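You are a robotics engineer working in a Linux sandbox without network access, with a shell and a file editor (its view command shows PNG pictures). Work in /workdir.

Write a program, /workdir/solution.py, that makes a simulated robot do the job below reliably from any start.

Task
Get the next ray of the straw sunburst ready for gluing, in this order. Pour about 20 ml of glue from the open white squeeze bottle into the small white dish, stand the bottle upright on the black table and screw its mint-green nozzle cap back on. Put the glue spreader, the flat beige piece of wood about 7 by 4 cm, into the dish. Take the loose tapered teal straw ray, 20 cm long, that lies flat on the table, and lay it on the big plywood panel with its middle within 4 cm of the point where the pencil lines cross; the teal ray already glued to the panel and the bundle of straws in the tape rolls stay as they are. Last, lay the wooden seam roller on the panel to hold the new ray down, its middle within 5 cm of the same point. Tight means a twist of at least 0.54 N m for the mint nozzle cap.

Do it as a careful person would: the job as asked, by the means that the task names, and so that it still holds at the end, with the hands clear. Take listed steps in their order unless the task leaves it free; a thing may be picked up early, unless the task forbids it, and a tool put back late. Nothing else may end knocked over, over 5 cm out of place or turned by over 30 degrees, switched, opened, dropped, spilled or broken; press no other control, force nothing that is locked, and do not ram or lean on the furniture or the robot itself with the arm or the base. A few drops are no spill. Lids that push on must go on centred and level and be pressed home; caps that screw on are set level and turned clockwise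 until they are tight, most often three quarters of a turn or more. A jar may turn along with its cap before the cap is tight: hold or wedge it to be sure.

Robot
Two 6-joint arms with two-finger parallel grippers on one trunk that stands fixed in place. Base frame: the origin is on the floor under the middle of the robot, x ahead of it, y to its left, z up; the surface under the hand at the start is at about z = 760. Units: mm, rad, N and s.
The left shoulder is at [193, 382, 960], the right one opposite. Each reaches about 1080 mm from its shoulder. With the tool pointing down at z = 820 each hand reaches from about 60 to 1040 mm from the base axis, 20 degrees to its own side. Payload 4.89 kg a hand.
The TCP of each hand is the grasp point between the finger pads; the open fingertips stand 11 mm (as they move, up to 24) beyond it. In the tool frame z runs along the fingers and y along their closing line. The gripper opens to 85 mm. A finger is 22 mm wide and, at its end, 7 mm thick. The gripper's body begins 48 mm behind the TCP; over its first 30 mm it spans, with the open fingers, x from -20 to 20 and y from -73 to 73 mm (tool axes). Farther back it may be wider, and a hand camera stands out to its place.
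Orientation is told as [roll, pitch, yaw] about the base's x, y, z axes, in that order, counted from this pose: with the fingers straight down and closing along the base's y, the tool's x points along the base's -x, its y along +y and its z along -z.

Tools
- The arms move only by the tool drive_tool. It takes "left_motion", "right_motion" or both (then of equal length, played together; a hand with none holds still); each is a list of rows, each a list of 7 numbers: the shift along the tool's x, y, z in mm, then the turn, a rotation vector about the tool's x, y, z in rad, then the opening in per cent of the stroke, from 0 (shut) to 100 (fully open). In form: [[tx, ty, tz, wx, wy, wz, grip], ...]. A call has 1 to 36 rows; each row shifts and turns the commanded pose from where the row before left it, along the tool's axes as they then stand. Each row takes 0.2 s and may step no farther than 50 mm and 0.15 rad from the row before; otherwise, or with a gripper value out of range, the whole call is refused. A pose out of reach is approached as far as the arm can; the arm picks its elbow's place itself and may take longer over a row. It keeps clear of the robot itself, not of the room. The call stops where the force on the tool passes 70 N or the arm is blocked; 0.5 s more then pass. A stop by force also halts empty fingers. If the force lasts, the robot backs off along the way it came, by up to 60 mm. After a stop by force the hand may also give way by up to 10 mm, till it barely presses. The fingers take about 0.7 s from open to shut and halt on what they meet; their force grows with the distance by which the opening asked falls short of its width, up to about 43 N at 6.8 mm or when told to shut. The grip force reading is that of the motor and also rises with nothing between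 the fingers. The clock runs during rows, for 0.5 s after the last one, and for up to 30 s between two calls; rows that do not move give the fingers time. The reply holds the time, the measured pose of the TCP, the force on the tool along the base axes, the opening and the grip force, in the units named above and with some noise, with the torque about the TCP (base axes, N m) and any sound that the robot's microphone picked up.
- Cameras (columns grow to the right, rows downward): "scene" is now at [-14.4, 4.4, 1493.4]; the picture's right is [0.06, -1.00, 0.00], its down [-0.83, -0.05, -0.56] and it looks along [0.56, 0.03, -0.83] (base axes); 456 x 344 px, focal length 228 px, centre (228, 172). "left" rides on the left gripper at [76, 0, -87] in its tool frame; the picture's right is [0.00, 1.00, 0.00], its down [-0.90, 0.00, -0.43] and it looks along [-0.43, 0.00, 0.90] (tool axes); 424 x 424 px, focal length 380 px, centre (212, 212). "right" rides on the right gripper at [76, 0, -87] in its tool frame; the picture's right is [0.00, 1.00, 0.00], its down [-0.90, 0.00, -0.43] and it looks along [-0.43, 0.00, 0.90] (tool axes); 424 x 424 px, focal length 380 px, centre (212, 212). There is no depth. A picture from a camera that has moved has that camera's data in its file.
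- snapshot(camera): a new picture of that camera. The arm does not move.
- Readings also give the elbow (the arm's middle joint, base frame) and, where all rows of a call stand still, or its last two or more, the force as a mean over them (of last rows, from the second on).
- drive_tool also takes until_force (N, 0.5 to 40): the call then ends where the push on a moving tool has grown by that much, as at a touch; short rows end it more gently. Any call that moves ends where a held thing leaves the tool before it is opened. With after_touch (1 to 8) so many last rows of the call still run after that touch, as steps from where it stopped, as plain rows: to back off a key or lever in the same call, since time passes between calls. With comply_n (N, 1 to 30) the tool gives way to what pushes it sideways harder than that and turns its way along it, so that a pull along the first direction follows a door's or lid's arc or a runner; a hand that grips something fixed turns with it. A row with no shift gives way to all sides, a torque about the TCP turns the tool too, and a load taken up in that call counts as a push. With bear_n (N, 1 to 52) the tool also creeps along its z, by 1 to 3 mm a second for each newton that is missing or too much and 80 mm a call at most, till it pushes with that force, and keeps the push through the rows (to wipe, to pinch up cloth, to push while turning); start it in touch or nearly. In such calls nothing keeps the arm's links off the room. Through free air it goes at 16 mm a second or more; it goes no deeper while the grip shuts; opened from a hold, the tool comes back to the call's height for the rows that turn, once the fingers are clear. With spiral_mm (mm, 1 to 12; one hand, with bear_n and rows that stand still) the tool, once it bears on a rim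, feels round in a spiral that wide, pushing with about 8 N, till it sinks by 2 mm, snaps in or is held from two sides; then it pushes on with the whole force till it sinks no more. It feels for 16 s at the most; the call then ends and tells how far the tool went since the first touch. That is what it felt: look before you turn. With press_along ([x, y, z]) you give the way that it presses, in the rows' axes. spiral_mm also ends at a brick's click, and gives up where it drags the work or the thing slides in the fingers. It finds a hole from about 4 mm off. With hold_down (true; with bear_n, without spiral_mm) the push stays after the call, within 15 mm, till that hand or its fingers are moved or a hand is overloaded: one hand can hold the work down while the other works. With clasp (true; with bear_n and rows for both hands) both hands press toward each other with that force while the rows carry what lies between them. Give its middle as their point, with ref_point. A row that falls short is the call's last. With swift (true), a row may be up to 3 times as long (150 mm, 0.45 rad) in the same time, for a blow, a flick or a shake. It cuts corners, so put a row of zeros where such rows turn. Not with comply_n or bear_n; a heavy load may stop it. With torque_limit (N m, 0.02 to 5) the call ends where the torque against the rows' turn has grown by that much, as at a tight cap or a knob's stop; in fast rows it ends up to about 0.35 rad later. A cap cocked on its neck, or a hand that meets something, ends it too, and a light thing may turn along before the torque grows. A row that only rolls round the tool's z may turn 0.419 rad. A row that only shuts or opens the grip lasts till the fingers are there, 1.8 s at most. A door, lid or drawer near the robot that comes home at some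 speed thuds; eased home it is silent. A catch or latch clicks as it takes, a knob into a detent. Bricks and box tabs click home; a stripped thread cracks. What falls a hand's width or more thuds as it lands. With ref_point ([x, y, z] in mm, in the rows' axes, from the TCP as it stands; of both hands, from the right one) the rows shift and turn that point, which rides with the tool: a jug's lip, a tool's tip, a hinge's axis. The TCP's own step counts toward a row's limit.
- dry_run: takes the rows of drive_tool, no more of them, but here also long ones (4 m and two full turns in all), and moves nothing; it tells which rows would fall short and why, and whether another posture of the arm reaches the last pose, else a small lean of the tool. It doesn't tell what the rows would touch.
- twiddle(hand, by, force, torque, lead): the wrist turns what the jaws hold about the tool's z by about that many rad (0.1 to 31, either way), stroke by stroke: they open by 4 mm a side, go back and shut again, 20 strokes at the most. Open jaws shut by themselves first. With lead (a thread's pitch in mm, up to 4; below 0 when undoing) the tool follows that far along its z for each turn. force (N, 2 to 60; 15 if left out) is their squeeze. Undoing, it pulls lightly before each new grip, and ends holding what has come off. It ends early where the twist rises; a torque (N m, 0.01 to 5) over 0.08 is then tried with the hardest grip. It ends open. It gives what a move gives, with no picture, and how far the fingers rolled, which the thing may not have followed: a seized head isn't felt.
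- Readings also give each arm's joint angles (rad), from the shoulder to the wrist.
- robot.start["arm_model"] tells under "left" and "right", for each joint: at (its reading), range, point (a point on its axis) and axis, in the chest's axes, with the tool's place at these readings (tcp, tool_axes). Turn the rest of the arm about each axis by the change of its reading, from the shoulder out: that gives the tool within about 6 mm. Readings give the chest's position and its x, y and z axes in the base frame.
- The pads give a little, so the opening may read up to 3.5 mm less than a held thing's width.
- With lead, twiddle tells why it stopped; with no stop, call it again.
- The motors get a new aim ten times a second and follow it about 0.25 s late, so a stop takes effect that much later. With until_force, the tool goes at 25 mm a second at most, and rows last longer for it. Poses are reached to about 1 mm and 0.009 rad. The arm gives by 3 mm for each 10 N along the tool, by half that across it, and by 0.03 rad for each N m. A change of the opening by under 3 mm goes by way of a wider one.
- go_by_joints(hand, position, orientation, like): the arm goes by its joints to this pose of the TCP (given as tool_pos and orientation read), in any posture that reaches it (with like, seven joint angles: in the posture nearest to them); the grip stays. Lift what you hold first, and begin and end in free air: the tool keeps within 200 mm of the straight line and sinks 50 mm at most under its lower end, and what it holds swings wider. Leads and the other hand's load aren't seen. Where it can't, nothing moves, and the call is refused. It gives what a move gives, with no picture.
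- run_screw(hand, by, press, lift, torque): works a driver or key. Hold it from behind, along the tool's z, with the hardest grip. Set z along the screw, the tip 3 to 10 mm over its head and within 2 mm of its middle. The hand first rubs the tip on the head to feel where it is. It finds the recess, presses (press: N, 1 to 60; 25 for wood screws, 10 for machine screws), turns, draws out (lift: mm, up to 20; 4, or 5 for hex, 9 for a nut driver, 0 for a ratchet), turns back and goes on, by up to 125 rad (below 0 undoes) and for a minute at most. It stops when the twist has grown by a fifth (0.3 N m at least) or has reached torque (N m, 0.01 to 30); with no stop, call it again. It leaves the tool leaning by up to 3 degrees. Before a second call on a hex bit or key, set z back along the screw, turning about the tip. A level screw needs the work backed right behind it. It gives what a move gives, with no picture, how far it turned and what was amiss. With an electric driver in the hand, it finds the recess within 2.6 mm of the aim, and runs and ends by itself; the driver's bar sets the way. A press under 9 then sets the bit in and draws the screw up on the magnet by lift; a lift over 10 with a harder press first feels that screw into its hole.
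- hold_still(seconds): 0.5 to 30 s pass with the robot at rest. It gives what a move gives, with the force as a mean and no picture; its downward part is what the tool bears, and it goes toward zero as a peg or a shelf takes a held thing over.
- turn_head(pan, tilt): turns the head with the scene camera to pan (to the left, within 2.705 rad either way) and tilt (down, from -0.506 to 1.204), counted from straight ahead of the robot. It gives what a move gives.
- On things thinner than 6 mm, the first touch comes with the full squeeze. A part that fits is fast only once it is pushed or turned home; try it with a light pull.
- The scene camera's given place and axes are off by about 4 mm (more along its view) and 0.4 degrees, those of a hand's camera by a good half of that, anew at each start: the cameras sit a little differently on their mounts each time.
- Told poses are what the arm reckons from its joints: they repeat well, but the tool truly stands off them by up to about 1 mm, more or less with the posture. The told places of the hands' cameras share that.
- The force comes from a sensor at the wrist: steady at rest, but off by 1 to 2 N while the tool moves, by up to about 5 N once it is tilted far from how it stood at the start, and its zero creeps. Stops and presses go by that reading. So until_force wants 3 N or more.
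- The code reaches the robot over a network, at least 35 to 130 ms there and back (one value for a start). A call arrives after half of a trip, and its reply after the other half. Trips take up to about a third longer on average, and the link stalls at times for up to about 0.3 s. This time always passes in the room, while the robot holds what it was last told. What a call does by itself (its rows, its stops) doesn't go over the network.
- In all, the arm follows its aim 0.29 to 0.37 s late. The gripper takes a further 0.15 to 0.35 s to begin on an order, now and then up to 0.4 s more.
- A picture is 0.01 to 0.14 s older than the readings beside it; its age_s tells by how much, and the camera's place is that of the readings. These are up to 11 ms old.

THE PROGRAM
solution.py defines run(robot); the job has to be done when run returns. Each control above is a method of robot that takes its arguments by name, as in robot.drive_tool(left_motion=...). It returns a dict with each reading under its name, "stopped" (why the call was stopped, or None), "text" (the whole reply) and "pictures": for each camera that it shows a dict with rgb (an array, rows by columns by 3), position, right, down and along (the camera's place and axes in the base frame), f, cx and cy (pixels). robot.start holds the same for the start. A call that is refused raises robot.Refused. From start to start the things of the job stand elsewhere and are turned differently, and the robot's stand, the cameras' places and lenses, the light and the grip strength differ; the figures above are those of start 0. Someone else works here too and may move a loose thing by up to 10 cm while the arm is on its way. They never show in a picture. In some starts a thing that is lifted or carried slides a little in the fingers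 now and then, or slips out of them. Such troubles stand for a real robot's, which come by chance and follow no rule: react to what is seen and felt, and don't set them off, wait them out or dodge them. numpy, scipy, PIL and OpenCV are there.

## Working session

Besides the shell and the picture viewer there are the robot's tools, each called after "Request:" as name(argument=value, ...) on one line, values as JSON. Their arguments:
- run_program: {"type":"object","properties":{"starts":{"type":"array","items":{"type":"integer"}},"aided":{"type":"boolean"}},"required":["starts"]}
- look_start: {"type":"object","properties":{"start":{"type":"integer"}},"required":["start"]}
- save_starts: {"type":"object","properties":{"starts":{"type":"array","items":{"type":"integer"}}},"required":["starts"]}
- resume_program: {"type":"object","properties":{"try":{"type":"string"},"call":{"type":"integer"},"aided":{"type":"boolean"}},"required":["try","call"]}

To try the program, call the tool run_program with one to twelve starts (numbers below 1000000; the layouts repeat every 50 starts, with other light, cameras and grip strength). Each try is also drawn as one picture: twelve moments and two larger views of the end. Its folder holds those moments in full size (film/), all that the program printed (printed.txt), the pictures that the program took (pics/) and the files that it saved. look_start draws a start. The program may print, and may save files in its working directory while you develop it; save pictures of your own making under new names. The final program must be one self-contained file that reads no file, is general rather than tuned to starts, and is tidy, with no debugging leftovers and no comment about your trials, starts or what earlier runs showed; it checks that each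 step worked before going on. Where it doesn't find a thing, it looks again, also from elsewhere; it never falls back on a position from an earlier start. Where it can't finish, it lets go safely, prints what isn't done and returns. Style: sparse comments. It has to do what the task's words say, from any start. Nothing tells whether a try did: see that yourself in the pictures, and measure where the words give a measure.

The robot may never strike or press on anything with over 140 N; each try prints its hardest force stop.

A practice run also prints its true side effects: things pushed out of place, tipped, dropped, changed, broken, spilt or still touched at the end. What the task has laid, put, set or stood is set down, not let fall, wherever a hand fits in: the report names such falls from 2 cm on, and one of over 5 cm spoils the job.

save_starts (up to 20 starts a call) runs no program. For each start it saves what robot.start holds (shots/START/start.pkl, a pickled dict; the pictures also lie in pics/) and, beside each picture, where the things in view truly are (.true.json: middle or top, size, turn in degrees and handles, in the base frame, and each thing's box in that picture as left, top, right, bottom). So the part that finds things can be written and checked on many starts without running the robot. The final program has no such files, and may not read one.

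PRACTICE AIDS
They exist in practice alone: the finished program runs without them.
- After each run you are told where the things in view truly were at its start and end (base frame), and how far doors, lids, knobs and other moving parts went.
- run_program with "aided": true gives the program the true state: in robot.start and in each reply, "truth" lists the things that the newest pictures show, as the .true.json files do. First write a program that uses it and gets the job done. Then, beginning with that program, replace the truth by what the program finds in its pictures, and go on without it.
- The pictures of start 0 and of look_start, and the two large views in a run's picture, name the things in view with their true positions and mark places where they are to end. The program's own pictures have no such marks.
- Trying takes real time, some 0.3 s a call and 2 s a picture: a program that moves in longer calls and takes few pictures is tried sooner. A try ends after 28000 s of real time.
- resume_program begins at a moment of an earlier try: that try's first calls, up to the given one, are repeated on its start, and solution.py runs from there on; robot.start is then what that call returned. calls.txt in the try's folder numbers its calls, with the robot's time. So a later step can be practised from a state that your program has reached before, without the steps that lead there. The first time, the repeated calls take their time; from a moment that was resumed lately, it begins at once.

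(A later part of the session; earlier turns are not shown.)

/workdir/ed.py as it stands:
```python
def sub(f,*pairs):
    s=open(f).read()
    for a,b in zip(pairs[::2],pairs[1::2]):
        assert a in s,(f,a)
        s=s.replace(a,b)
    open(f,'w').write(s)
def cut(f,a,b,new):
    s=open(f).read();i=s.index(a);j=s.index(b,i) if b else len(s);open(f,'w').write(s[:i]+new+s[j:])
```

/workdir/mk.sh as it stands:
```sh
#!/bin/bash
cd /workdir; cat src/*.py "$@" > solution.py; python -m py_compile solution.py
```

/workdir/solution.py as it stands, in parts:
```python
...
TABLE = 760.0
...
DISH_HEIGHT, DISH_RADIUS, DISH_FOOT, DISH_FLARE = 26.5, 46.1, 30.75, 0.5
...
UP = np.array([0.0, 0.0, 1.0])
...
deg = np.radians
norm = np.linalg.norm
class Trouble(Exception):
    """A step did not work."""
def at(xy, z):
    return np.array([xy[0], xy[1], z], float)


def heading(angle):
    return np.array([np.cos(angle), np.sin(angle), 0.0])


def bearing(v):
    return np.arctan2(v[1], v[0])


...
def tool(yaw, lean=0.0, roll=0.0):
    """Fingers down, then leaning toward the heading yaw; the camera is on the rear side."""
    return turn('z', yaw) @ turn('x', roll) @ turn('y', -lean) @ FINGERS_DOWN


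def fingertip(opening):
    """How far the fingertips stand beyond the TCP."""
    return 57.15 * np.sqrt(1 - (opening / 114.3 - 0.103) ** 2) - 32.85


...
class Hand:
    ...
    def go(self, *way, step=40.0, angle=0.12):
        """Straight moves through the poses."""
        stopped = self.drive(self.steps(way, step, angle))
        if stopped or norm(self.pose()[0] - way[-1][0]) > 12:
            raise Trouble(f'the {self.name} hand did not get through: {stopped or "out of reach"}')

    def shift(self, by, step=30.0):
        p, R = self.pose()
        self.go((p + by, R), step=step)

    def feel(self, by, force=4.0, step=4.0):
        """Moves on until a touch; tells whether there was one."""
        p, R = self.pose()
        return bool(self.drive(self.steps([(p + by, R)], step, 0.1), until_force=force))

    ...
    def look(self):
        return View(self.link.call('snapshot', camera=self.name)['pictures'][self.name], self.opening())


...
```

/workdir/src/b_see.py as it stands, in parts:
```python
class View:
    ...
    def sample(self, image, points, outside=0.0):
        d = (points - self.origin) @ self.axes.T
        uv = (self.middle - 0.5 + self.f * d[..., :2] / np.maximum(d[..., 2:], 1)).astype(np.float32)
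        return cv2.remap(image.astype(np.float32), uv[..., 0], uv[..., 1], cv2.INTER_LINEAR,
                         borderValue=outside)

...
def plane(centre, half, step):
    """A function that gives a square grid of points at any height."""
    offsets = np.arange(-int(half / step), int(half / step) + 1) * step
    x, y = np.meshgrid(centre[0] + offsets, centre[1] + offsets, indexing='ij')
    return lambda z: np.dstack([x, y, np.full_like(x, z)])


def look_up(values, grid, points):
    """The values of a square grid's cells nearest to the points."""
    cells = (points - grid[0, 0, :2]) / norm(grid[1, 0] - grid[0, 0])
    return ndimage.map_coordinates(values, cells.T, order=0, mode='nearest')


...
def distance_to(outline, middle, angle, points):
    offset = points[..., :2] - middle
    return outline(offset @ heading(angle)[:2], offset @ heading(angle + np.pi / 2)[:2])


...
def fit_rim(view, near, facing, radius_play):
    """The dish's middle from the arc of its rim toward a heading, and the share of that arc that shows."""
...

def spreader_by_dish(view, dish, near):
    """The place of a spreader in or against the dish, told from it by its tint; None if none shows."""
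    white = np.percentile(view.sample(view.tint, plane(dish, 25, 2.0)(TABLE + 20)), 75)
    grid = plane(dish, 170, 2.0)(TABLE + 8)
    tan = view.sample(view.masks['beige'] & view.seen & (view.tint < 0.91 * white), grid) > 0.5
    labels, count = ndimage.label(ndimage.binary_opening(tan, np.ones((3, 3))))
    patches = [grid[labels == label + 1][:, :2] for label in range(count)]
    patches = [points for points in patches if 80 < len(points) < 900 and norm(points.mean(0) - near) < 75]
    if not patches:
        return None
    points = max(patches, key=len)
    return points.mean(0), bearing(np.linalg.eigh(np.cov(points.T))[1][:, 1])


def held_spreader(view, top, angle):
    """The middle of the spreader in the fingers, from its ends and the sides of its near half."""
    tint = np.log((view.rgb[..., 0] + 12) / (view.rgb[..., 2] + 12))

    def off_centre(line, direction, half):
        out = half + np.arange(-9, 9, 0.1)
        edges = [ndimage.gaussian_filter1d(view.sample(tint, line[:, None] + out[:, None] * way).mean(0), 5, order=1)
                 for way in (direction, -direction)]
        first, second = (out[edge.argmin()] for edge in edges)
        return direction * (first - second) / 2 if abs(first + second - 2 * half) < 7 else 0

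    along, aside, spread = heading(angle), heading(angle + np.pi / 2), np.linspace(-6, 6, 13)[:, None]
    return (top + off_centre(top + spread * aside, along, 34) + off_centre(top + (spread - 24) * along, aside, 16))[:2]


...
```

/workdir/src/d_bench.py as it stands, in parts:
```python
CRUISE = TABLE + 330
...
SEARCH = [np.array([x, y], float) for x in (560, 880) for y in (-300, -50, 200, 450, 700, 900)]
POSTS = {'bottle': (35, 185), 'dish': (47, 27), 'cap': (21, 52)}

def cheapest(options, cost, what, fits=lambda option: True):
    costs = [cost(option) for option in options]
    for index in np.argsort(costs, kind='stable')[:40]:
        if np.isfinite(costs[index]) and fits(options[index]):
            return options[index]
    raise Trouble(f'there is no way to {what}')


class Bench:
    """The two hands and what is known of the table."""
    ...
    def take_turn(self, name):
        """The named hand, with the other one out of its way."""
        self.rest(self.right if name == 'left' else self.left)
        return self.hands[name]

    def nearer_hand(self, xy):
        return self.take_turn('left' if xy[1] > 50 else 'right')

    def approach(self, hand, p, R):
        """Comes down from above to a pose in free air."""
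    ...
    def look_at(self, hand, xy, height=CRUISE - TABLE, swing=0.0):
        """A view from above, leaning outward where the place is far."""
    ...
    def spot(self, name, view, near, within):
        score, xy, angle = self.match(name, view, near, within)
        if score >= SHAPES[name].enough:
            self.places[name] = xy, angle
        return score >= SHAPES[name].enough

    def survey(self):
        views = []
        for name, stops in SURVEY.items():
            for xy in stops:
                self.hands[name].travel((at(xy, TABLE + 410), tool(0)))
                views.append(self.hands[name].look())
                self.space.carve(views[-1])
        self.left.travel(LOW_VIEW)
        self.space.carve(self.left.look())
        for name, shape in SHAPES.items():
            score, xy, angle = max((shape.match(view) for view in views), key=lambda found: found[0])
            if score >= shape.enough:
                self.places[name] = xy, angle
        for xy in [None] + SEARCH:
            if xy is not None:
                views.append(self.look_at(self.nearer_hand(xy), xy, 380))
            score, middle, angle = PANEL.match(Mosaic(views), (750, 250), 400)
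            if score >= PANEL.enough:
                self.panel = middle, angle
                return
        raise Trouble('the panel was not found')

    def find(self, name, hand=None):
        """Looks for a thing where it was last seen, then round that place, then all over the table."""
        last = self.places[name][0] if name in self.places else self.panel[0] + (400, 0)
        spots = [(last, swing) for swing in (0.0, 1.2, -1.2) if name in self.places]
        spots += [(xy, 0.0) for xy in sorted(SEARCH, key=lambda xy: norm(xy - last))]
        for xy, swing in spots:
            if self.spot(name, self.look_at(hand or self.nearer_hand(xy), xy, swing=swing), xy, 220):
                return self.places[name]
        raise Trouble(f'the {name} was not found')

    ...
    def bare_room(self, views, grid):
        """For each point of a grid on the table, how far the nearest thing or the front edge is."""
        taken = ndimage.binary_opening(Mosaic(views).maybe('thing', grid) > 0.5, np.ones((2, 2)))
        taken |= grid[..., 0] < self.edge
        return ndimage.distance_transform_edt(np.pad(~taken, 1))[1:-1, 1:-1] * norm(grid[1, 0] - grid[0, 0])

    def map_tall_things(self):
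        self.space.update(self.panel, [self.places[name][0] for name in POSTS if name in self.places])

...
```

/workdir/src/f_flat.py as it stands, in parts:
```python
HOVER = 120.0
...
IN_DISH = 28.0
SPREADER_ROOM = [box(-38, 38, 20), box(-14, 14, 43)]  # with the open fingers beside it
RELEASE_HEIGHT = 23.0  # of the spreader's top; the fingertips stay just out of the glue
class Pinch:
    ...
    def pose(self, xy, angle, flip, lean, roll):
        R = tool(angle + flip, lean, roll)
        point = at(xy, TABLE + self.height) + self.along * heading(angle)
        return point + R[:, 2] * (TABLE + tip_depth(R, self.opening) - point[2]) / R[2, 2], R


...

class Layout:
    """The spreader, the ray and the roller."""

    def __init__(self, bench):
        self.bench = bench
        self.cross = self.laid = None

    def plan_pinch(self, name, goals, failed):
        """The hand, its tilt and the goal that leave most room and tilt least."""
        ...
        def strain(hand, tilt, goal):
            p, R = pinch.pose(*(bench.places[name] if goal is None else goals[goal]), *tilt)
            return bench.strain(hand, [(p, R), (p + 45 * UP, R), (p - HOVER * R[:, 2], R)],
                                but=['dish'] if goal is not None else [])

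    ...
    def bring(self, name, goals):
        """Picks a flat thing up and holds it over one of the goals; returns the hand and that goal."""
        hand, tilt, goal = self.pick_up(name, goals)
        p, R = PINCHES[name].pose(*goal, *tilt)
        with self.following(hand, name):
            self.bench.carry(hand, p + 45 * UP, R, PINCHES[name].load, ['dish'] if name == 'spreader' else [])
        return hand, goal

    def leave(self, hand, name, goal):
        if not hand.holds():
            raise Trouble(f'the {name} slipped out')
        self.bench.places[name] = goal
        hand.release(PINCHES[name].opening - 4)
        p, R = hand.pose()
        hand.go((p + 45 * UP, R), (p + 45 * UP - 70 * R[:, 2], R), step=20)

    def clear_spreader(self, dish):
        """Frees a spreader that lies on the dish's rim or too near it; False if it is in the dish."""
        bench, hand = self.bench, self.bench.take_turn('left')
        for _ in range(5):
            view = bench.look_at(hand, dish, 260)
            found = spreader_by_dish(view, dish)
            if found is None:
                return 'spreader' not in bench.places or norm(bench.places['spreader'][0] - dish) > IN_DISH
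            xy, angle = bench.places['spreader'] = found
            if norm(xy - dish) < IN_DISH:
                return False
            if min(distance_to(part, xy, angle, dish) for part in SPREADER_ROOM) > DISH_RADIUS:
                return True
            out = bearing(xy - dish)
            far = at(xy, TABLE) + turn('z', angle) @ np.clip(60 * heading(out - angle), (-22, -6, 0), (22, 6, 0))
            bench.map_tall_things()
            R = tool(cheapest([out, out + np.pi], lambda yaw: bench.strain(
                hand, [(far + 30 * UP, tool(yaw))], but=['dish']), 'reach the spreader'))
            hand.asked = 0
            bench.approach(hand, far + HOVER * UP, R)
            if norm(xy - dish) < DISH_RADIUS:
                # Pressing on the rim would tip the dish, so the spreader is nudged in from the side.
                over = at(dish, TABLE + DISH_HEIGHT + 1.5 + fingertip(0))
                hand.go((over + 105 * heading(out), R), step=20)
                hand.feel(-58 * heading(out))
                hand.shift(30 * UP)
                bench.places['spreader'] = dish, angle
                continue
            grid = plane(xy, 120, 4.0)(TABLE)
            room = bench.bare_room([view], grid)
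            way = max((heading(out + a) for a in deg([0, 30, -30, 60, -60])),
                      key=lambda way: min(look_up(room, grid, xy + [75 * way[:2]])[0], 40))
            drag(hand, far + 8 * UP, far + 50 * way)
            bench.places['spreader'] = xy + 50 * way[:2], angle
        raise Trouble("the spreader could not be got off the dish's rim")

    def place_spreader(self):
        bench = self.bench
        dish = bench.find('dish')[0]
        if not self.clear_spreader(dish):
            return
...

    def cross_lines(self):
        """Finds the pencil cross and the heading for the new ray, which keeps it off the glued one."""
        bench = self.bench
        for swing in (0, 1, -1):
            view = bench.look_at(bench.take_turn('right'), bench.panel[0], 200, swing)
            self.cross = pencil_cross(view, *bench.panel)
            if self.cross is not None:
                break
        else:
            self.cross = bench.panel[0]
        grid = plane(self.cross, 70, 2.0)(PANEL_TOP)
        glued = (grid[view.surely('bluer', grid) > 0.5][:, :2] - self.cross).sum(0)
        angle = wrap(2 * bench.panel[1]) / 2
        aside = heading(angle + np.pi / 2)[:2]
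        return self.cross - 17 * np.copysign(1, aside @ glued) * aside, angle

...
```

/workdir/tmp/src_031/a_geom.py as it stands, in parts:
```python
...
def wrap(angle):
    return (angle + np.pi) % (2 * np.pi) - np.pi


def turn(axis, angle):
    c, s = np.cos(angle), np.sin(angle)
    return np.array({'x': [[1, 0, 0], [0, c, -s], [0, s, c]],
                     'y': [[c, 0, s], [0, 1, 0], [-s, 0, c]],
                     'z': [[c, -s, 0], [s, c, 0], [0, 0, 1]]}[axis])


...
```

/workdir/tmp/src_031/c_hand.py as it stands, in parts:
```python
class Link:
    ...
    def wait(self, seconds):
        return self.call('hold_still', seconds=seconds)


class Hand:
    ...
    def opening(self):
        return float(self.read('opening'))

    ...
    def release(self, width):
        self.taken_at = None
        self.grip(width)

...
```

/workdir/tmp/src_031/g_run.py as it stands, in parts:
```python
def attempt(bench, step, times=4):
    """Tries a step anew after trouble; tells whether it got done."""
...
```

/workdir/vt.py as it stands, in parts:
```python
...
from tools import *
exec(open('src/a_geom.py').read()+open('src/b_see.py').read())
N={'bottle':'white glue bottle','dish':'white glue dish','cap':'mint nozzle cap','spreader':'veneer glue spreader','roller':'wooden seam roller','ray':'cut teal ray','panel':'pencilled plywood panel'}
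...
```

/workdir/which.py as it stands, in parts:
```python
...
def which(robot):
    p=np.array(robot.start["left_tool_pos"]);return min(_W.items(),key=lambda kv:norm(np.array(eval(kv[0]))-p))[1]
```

View /workdir/tmp.png

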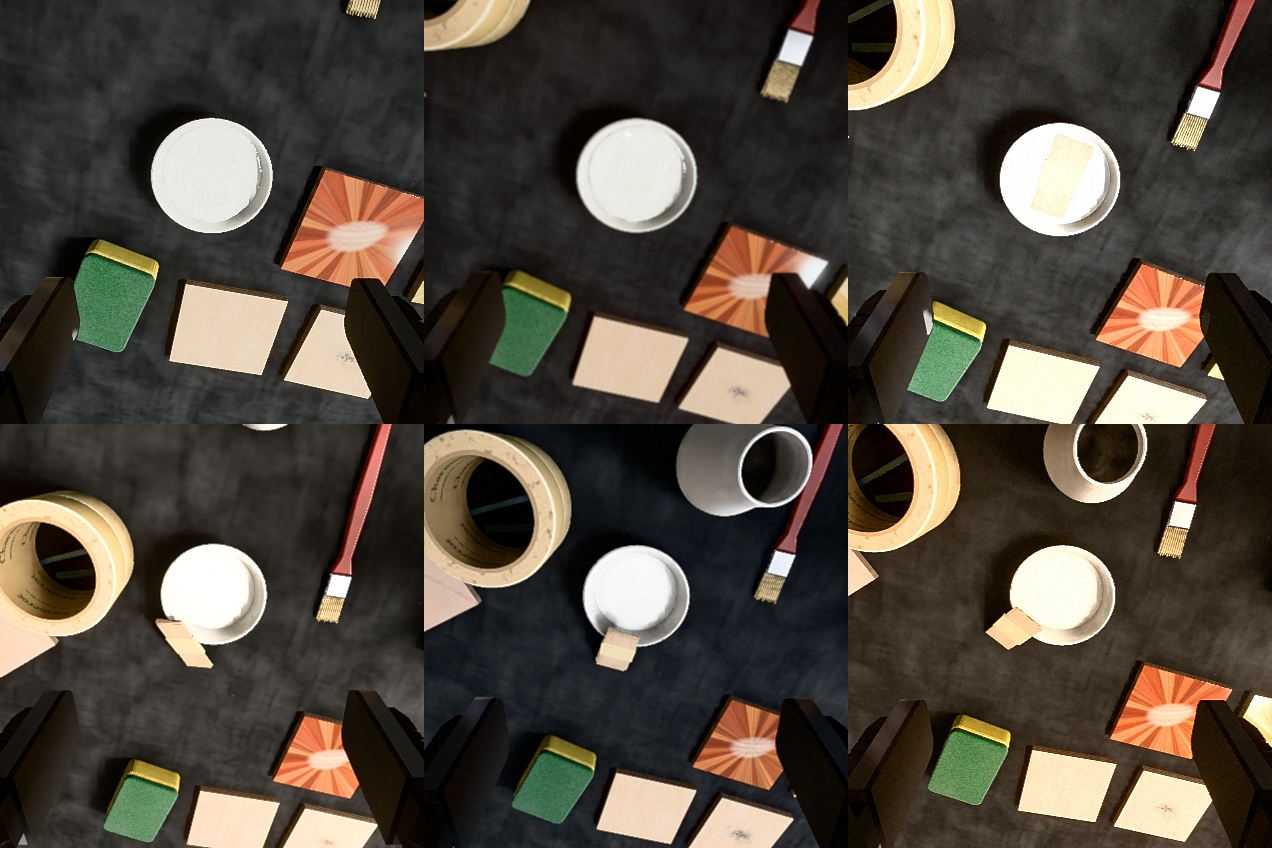

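```bash
cd /workdir && cat > tmp/e1.py <<'EOF'
import sys; sys.path.insert(0,'/workdir')
from ed import *
cut('src/b_see.py','def spreader_by_dish','def held_spreader','''def spreader_by_dish(view, dish, near):
    """The place of a spreader in or against the dish, told from it by its tint; None if none shows."""
    white = np.percentile(view.sample(view.tint, plane(dish, 25, 2.0)(TABLE + 20)), 75)
    grid = plane(dish, 170, 2.0)(TABLE + 8)
    tan = view.sample(view.masks['beige'] & view.seen & (view.tint < 0.91 * white), grid) > 0.5
    labels, count = ndimage.label(ndimage.binary_opening(tan, np.ones((3, 3))))
    found = []
    for points in (grid[labels == label + 1][:, :2] for label in range(count)):
        spread, axes = np.linalg.eigh(np.cov(points.T))
        # The shaded side of the dish's wall makes narrow patches.
        if 180 < len(points) < 900 and np.sqrt(12 * spread[0]) > 20.5 and norm(points.mean(0) - near) < 75:
            found.append((points.mean(0), bearing(axes[:, 1])))
    return min(found, key=lambda place: norm(place[0] - near), default=None)


''')
cut('src/f_flat.py','    def clear_spreader','    def cross_lines','''    def clear_spreader(self, dish):
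        """Sweeps a spreader away that leans on the dish or lies too near it; False if it is in the dish."""
        bench = self.bench
        for _ in range(6):
            if 'spreader' not in bench.places or norm(bench.places['spreader'][0] - dish) > 120:
                return True
            hand, near = bench.take_turn('left'), bench.places['spreader'][0]
            view = bench.look_at(hand, dish, 260)
            found = spreader_by_dish(view, dish, near)
            if found is None:
                return norm(near - dish) > DISH_RADIUS  # glue may cover it
            xy, angle = bench.places['spreader'] = found
            if norm(xy - dish) < IN_DISH:
                return False
            if min(distance_to(part, xy, angle, dish) for part in SPREADER_ROOM) > DISH_RADIUS:
                return True
            out, grid = bearing(xy - dish), plane(xy, 160, 4.0)(TABLE)
            room = bench.bare_room([view], grid)
            middle = at(dish, TABLE + fingertip(0)) + max(norm(xy - dish), DISH_RADIUS + 17) * heading(out)
            way = max((heading(out + side) for side in (np.pi / 2, -np.pi / 2)), key=lambda way: look_up(
                room, grid, (middle + np.outer([-60, 60, 85, 110], way))[:, :2]).clip(0, 30).sum())
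            bench.map_tall_things()
            R = tool(cheapest([out, out + np.pi], lambda yaw: bench.strain(
                hand, [(middle + d * way, tool(yaw)) for d in (-55, 45)], but=['dish']), 'reach the spreader'))
            hand.asked = 0
            bench.approach(hand, middle - 55 * way + HOVER * UP, R)
            sweep(hand, middle - 55 * way, 100 * way)
            bench.places['spreader'] = (middle + 50 * way)[:2], angle
        raise Trouble('the spreader could not be got clear of the dish')

    def place_spreader(self):
        bench = self.bench
        dish = bench.find('dish')[0]
        if not self.clear_spreader(dish):
            return
        hand, goal = self.bring('spreader', [(dish, angle) for angle in deg(np.arange(0, 360, 30))])
        # Rim and spreader are measured in one picture, so the camera's own error drops out.
        view, (p, R) = hand.look(), hand.pose()
        angle, top = bearing(-R[:, 0]), at(dish, TABLE + 3.7 + p[2] - hand.taken_at[0][2])
        middle, share = fit_rim(view, dish, angle + np.pi, 3)
        if share < 0.55:
            raise Trouble('the dish is gone from its place')
        hand.shift(at(middle - held_spreader(view, top, angle), TABLE + RELEASE_HEIGHT - top[2]), step=8)
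        self.leave(hand, 'spreader', goal)
        found = spreader_by_dish(bench.look_at(hand, dish, 260), dish, dish)
        if found is not None and norm(found[0] - dish) > IN_DISH:
            raise Trouble('the spreader does not lie in the dish')

''')
sub('src/f_flat.py','''class Layout:''','''def sweep(hand, start, by):
    """Pushes the shut fingertips along, just over the table."""
    hand.go((start + 45 * UP, hand.pose()[1]), step=15)
    hand.feel(-50 * UP)
    hand.shift(1.5 * UP)
    hand.feel(by, step=5)
    hand.shift(45 * UP - 0.05 * by, step=12)


class Layout:''')
sub('src/d_bench.py','''        spots = [(last, swing) for swing in (0.0, 1.2, -1.2) if name in self.places]
        spots += [(xy, 0.0) for xy in sorted(SEARCH, key=lambda xy: norm(xy - last))]
        for xy, swing in spots:
            if self.spot(name, self.look_at(hand or self.nearer_hand(xy), xy, swing=swing), xy, 220):''',
'''        spots = [(last, CRUISE - TABLE, swing) for swing in (0.0, 1.2, -1.2) if name in self.places]
        spots += [(xy, SEARCH_HEIGHT, 0.0) for xy in sorted(SEARCH, key=lambda xy: norm(xy - last))]
        for xy, height, swing in spots:
            if self.spot(name, self.look_at(hand or self.nearer_hand(xy), xy, height, swing), xy, 220):''',
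'views.append(self.look_at(self.nearer_hand(xy), xy, 380))','views.append(self.look_at(self.nearer_hand(xy), xy, SEARCH_HEIGHT))',
'at(xy, TABLE + 410), tool(0)','at(xy, TABLE + SEARCH_HEIGHT), tool(0)',
'POSTS = {','SEARCH_HEIGHT = 410.0\nPOSTS = {')
EOF
python3 tmp/e1.py && ./mk.sh && cat ed.py && grep -n "SEARCH_HEIGHT" solution.py
```

```text
def sub(f,*pairs):
    s=open(f).read()
    for a,b in zip(pairs[::2],pairs[1::2]):
        assert a in s,(f,a)
        s=s.replace(a,b)
    open(f,'w').write(s)
def cut(f,a,b,new):
    s=open(f).read();i=s.index(a);j=s.index(b,i) if b else len(s);open(f,'w').write(s[:i]+new+s[j:])
574:SEARCH_HEIGHT = 410.0
653:                self.hands[name].travel((at(xy, TABLE + SEARCH_HEIGHT), tool(0)))
664:                views.append(self.look_at(self.nearer_hand(xy), xy, SEARCH_HEIGHT))
675:        spots += [(xy, SEARCH_HEIGHT, 0.0) for xy in sorted(SEARCH, key=lambda xy: norm(xy - last))]
```

```bash
cd /workdir && cat > t9.py <<'EOF'


_PLANS={0:dict(spreader=[(62,0),(66,90),(38,0)]),
        1:dict(spreader=[(55,45),(52,90),(75,0)]),
        2:dict(spreader=[(75,45),(52,0),(20,0)]),
        3:dict(spreader=[(46,20),(58,70),(0,0)])}
_fol=Layout.following
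def _f2(self,hand,name):
    self.bench.now=name;return _fol(self,hand,name)
Layout.following=_f2
_carry=Bench.carry
def _c2(self,hand,p1,R1,load,but=()):
    name=getattr(self,'now',None);todo=self.plan.get(name)
    if not todo: return _carry(self,hand,p1,R1,load,but)
    k=todo.pop(0);p0,R0=hand.pose()
    out=bearing(p0-p1);yaw=bearing(-R0[:,0]);spin=wrap(2*(out+deg(k[1])-yaw))/2
    _carry(self,hand,p1+k[0]*heading(out),turn('z',spin)@R0,load,but)
    hand.release(hand.opening()+7);hand.link.wait(1)
    raise Trouble('TEST %s let fall at %s'%(name,k))
Bench.carry=_c2
_sbd=spreader_by_dish
def spreader_by_dish(v,d,n):
    r=_sbd(v,d,n);print('   by dish',r and (r[0],norm(r[0]-d).round(),np.degrees(r[1]-bearing(r[0]-d)).round()));return r
def _run(robot):
    b=Bench(robot);l=Layout(b);b.plan=_PLANS[which(robot)%4]
    for s in (b.survey,b.feel_edge,l.place_spreader):
        print('done' if attempt(b,s,5) else 'NOT done',s.__name__)
        for n in('spreader','dish'):
            t=b.link.T.get(n)
            if t and 'spr' in s.__name__: print('  done truth',n,t['centre'],t.get('tilt'))
EOF
./mk.sh dev.py which.py t9.py
```

```text
(no output)
```

Request:
run_program(starts=[0,1,6,3], aided=true)

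```text
start 0: the program ran to its end; ended at 444 s after 212 calls; force stops 0; side effects: spreader doesn't lie flat; picture: runs/033_start0/film.png
truly, at the start (base frame, mm): white glue bottle middle [491.0, 637.0, 833.0], turned 23.0 degrees; white glue dish middle [720.0, 650.0, 774.0], turned 90.0 degrees; black work table top [760.0, 250.0, 760.0], turned 90.0 degrees; veneer glue spreader middle [835.0, 563.0, 762.0], turned 73.0 degrees; cut teal ray middle [600.0, -80.0, 760.0], its own corners [[700.0, -84.0, 760.0], [500.0, -71.0, 760.0], [500.0, -80.0, 760.0], [700.0, -85.0, 760.0]], 100% lying open; pencilled plywood panel middle [699.0, 249.0, 765.0], turned 135.0 degrees; wooden seam roller middle [780.0, 59.0, 773.0], turned 135.0 degrees; veneer slip middle [584.0, 34.0, 760.0], turned 92.0 degrees; press platen middle [585.0, 985.0, 858.0], slid to 0.0 (shut 0.0, open 58.0); seam roller wheel middle [738.0, 8.0, 775.0], turned to -1.4 degrees (shut 0.0, open 360.0); small hammer middle [604.0, -205.0, 771.0], turned 28.0 degrees
truly, at the end (base frame, mm): white glue bottle middle [491.0, 637.0, 833.0], turned 23.0 degrees; white glue dish middle [720.0, 650.0, 774.0], turned 90.0 degrees; black work table top [760.0, 250.0, 760.0], turned 90.0 degrees; veneer glue spreader middle [747.0, 646.0, 782.0], turned -10.0 degrees; cut teal ray middle [600.0, -80.0, 760.0], its own corners [[700.0, -84.0, 760.0], [500.0, -71.0, 760.0], [500.0, -80.0, 760.0], [700.0, -85.0, 760.0]], 100% lying open; pencilled plywood panel middle [699.0, 249.0, 765.0], turned 135.0 degrees; wooden seam roller middle [780.0, 59.0, 773.0], turned 135.0 degrees; masking tape roll middle [656.0, 490.0, 814.0], turned -70.0 degrees; straw sliver middle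 [654.0, 489.0, 787.0], its own corners [[674.0, 456.0, 760.0], [632.0, 518.0, 817.0], [635.0, 520.0, 817.0], [677.0, 458.0, 760.0]], 100% lying open; masking tape roll middle [656.0, 489.0, 778.0], turned 160.0 degrees; red glue brush middle [570.0, 725.0, 764.0], turned 6.0 degrees; straw sliver middle [675.0, 496.0, 761.0], its own corners [[687.0, 474.0, 760.0], [669.0, 520.0, 760.0], [664.0, 518.0, 760.0], [681.0, 472.0, 760.0]], 100% lying open; rust straw coaster middle [825.0, 800.0, 765.0], turned 88.0 degrees; mint nozzle cap middle [510.0, 470.0, 786.0], turned 90.0 degrees; sponge middle [940.0, 600.0, 776.0]; white straightedge middle [672.0, 380.0, 773.0], turned 90.0 degrees
truly, parts that move: press platen slides from 0 (shut) to 58 (open) mm: 0 at the start, 0 to 0 on the way, 0 at the end; seam roller wheel turns from 0 (shut) to 360 (open) degrees: -1.4 at the start, -1.4 to -1.4 on the way, -1.4 at the end; press hand wheel turns from 0 (shut) to 2088 (open) degrees: 0 at the start, 0 to 0 on the way, 0 at the end
done survey
done feel_edge
Trouble: TEST spreader let fall at (62, 0).
Trouble: TEST spreader let fall at (66, 90).
Trouble: the spreader could not be got clear of the dish.
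Trouble: TEST spreader let fall at (38, 0).
done place_spreader
  done truth spreader [747.0, 646.0, 782.0] 29
  done truth dish [720.0, 650.0, 774.0] 0

start 1: the program ran to its end; ended at 294 s after 143 calls; force stops 0; side effects: spreader tipped; spreader doesn't lie flat; picture: runs/033_start1/film.png
truly, at the start (base frame, mm): white glue bottle middle [518.0, 602.0, 833.0], turned -37.0 degrees; white glue dish middle [720.0, 650.0, 774.0], turned 90.0 degrees; black work table top [760.0, 250.0, 760.0], turned 90.0 degrees; veneer glue spreader middle [834.0, 580.0, 762.0], turned -140.0 degrees; cut teal ray middle [600.0, -80.0, 760.0], its own corners [[700.0, -84.0, 760.0], [500.0, -71.0, 760.0], [500.0, -80.0, 760.0], [700.0, -85.0, 760.0]], 100% lying open; pencilled plywood panel middle [699.0, 249.0, 765.0], turned 135.0 degrees; wooden seam roller middle [780.0, 59.0, 773.0], turned 135.0 degrees; veneer slip middle [584.0, 34.0, 760.0], turned 92.0 degrees; seam roller wheel middle [738.0, 8.0, 775.0], turned to -1.4 degrees (shut 0.0, open 360.0); masking tape roll middle [850.0, -60.0, 886.0], turned 70.0 degrees; masking tape roll middle [851.0, -58.0, 850.0], turned -30.0 degrees; mint nozzle cap middle [510.0, 470.0, 786.0], turned 90.0 degrees; long teal straw middle [875.0, -82.0, 889.0], its own corners [[814.0, -70.0, 761.0], [949.0, -109.0, 1008.0], [952.0, -101.0, 1008.0], [817.0, -62.0, 760.0]], 91% lying open; long teal straw middle [884.0, -63.0, 892.0], its own corners [[814.0, -51.0, 760.0], [972.0, -87.0, 1011.0], [974.0, -79.0, 1011.0], [816.0, -43.0, 760.0]], 93% lying open; long teal straw middle [891.0, -75.0, 896.0], its own corners [[813.0, -60.0, 760.0], [997.0, -107.0, 1009.0], [1000.0, -99.0, 1009.0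], [815.0, -52.0, 760.0]], 100% lying open; masking tape roll middle [849.0, -62.0, 814.0], turned -130.0 degrees
truly, at the end (base frame, mm): white glue bottle middle [518.0, 602.0, 833.0], turned -37.0 degrees; white glue dish middle [720.0, 650.0, 774.0], turned 90.0 degrees; black work table top [760.0, 250.0, 760.0], turned 90.0 degrees; veneer glue spreader middle [720.0, 653.0, 774.0], turned -180.0 degrees; cut teal ray middle [600.0, -80.0, 760.0], its own corners [[700.0, -84.0, 760.0], [500.0, -71.0, 760.0], [500.0, -80.0, 760.0], [700.0, -85.0, 760.0]], 100% lying open; pencilled plywood panel middle [699.0, 249.0, 765.0], turned 135.0 degrees; wooden seam roller middle [780.0, 59.0, 773.0], turned 135.0 degrees; masking tape roll middle [656.0, 490.0, 814.0], turned -70.0 degrees; straw sliver middle [654.0, 489.0, 787.0], its own corners [[674.0, 456.0, 760.0], [632.0, 518.0, 817.0], [635.0, 520.0, 817.0], [677.0, 458.0, 760.0]], 100% lying open; masking tape roll middle [656.0, 489.0, 778.0], turned 160.0 degrees; red glue brush middle [570.0, 725.0, 764.0], turned 6.0 degrees; straw sliver middle [675.0, 496.0, 761.0], its own corners [[687.0, 474.0, 760.0], [669.0, 520.0, 760.0], [664.0, 518.0, 760.0], [681.0, 472.0, 760.0]], 100% lying open; rust straw coaster middle [825.0, 800.0, 765.0], turned 88.0 degrees; mint nozzle cap middle [510.0, 470.0, 786.0], turned 90.0 degrees; sponge middle [940.0, 600.0, 776.0]; white straightedge middle [672.0, 380.0, 773.0], turned 90.0 degrees
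truly, parts that move: seam roller wheel turns from 0 (shut) to 360 (open) degrees: -1.4 at the start, -1.4 to -1.4 on the way, -1.4 at the end; press hand wheel turns from 0 (shut) to 2088 (open) degrees: 0 at the start, 0 to 0 on the way, 0 at the end; press platen slides from 0 (shut) to 58 (open) mm: 0 at the start, 0 to 0 on the way, 0 at the end
done survey
done feel_edge
Trouble: TEST spreader let fall at (55, 45).
Trouble: TEST spreader let fall at (52, 90).
Trouble: TEST spreader let fall at (75, 0).
done place_spreader
  done truth spreader [720.0, 653.0, 774.0] 167
  done truth dish [720.0, 650.0, 774.0] 0

start 6: the program ran to its end; ended at 625 s after 304 calls; force stops 0; side effects: none; picture: runs/033_start6/film.png
truly, at the start (base frame, mm): white glue bottle middle [500.0, 644.0, 833.0], turned 24.0 degrees; white glue dish middle [667.0, 639.0, 774.0], turned 1.0 degrees; black work table top [760.0, 250.0, 760.0], turned 90.0 degrees; veneer glue spreader middle [819.0, 582.0, 762.0], turned -164.0 degrees; cut teal ray middle [600.0, -80.0, 760.0], its own corners [[700.0, -84.0, 760.0], [500.0, -71.0, 760.0], [500.0, -80.0, 760.0], [700.0, -85.0, 760.0]], 100% lying open; pencilled plywood panel middle [699.0, 249.0, 765.0], turned 135.0 degrees; wooden seam roller middle [780.0, 59.0, 773.0], turned 135.0 degrees; mint nozzle cap middle [510.0, 470.0, 786.0], turned 90.0 degrees; masking tape roll middle [656.0, 490.0, 814.0], turned -70.0 degrees; straw sliver middle [654.0, 489.0, 787.0], its own corners [[674.0, 456.0, 760.0], [632.0, 518.0, 817.0], [635.0, 520.0, 817.0], [677.0, 458.0, 760.0]], 100% lying open; masking tape roll middle [656.0, 489.0, 778.0], turned 160.0 degrees; straw sliver middle [675.0, 496.0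, 761.0], its own corners [[687.0, 474.0, 760.0], [669.0, 520.0, 760.0], [664.0, 518.0, 760.0], [681.0, 472.0, 760.0]], 100% lying open; white straightedge middle [672.0, 380.0, 773.0], turned 90.0 degrees; veneer slip middle [584.0, 34.0, 760.0], turned 92.0 degrees; red glue brush middle [570.0, 725.0, 764.0], turned 6.0 degrees; seam roller wheel middle [738.0, 8.0, 775.0], turned to -1.4 degrees (shut 0.0, open 360.0)
truly, at the end (base frame, mm): white glue bottle middle [500.0, 644.0, 833.0], turned 24.0 degrees; white glue dish middle [667.0, 639.0, 774.0], turned 1.0 degrees; black work table top [760.0, 250.0, 760.0], turned 90.0 degrees; veneer glue spreader middle [742.0, 639.0, 762.0], turned -170.0 degrees; cut teal ray middle [600.0, -80.0, 760.0], its own corners [[700.0, -84.0, 760.0], [500.0, -71.0, 760.0], [500.0, -80.0, 760.0], [700.0, -85.0, 760.0]], 100% lying open; pencilled plywood panel middle [699.0, 249.0, 765.0], turned 135.0 degrees; wooden seam roller middle [780.0, 59.0, 773.0], turned 135.0 degrees; mint nozzle cap middle [510.0, 470.0, 786.0], turned 90.0 degrees; masking tape roll middle [651.0, 483.0, 814.0], turned -70.0 degrees; red glue brush middle [570.0, 725.0, 764.0], turned 6.0 degrees
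truly, parts that move: seam roller wheel turns from 0 (shut) to 360 (open) degrees: -1.4 at the start, -1.4 to -1.4 on the way, -1.4 at the end; press platen slides from 0 (shut) to 58 (open) mm: 0 at the start, 0 to 0 on the way, 0 at the end; press hand wheel turns from 0 (shut) to 2088 (open) degrees: 0 at the start, 0 to 0 on the way, 0 at the end
done survey
done feel_edge
Trouble: TEST spreader let fall at (75, 45).
Trouble: the spreader could not be got clear of the dish.
Trouble: the spreader could not be got clear of the dish.
Trouble: the spreader could not be got clear of the dish.
Trouble: the spreader could not be got clear of the dish.
NOT done place_spreader
  done truth spreader [742.0, 639.0, 762.0] 0
  done truth dish [667.0, 639.0, 774.0] 0

start 3: the program ran to its end; ended at 347 s after 168 calls; force stops 0; side effects: none; picture: runs/033_start3/film.png
truly, at the start (base frame, mm): white glue bottle middle [486.0, 466.0, 833.0], turned 22.0 degrees; white glue dish middle [757.0, 577.0, 774.0], turned 76.0 degrees; black work table top [760.0, 150.0, 760.0], turned 90.0 degrees; veneer glue spreader middle [796.0, 457.0, 762.0], turned 150.0 degrees; cut teal ray middle [600.0, -180.0, 760.0], its own corners [[700.0, -184.0, 760.0], [500.0, -171.0, 760.0], [500.0, -180.0, 760.0], [700.0, -185.0, 760.0]], 100% lying open; pencilled plywood panel middle [699.0, 149.0, 765.0], turned 135.0 degrees; wooden seam roller middle [780.0, -41.0, 773.0], turned 135.0 degrees; mint nozzle cap middle [510.0, 370.0, 786.0], turned 90.0 degrees; veneer slip middle [584.0, -66.0, 760.0], turned 92.0 degrees; masking tape roll middle [656.0, 390.0, 814.0], turned -70.0 degrees; red glue brush middle [570.0, 625.0, 764.0], turned 6.0 degrees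; straw sliver middle [654.0, 389.0, 787.0], its own corners [[674.0, 356.0, 760.0], [632.0, 418.0, 817.0], [635.0, 420.0, 817.0], [677.0, 358.0, 760.0]], 100% lying open; masking tape roll middle [656.0, 389.0, 778.0], turned 160.0 degrees; seam roller wheel middle [738.0, -92.0, 775.0], turned to -1.4 degrees (shut 0.0, open 360.0); straw sliver middle [675.0, 396.0, 761.0], its own corners [[687.0, 374.0, 760.0], [669.0, 420.0, 760.0], [664.0, 418.0, 760.0], [681.0, 372.0, 760.0]], 100% lying open; white straightedge middle [672.0, 280.0, 773.0], turned 90.0 degrees
truly, at the end (base frame, mm): white glue bottle middle [486.0, 466.0, 833.0], turned 22.0 degrees; white glue dish middle [757.0, 577.0, 774.0], turned 77.0 degrees; black work table top [760.0, 150.0, 760.0], turned 90.0 degrees; veneer glue spreader middle [757.0, 577.0, 772.0], turned 103.0 degrees; cut teal ray middle [600.0, -180.0, 760.0], its own corners [[700.0, -184.0, 760.0], [500.0, -171.0, 760.0], [500.0, -180.0, 760.0], [700.0, -185.0, 760.0]], 100% lying open; pencilled plywood panel middle [699.0, 149.0, 765.0], turned 135.0 degrees; wooden seam roller middle [780.0, -41.0, 773.0], turned 135.0 degrees; red glue brush middle [570.0, 625.0, 764.0], turned 6.0 degrees; small hammer middle [604.0, -305.0, 771.0], turned 28.0 degrees; mint nozzle cap middle [510.0, 370.0, 786.0], turned 90.0 degrees; press platen middle [585.0, 885.0, 858.0], slid to 0.0 (shut 0.0, open 58.0)
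truly, parts that move: seam roller wheel turns from 0 (shut) to 360 (open) degrees: -1.4 at the start, -1.4 to -1.4 on the way, -1.4 at the end; press platen slides from 0 (shut) to 58 (open) mm: 0 at the start, 0 to 0 on the way, 0 at the end; press hand wheel turns from 0 (shut) to 2088 (open) degrees: 0 at the start, 0 to 0 on the way, 0 at the end
done survey
done feel_edge
Trouble: TEST spreader let fall at (46, 20).
   [64] STOP stopped in row 10 (left hand): the held thing left the tool; the commanded pose is now the measured one
Trouble: the left hand did not get through: stopped in row 10 (left hand): the held thing left the tool; the commanded pose is now the measured one.
Trouble: TEST spreader let fall at (0, 0).
Trouble: the dish was not found.
Trouble: the dish was not found.
NOT done place_spreader
  done truth spreader [757.0, 577.0, 772.0] 0
  done truth dish [757.0, 577.0, 774.0] 0
```

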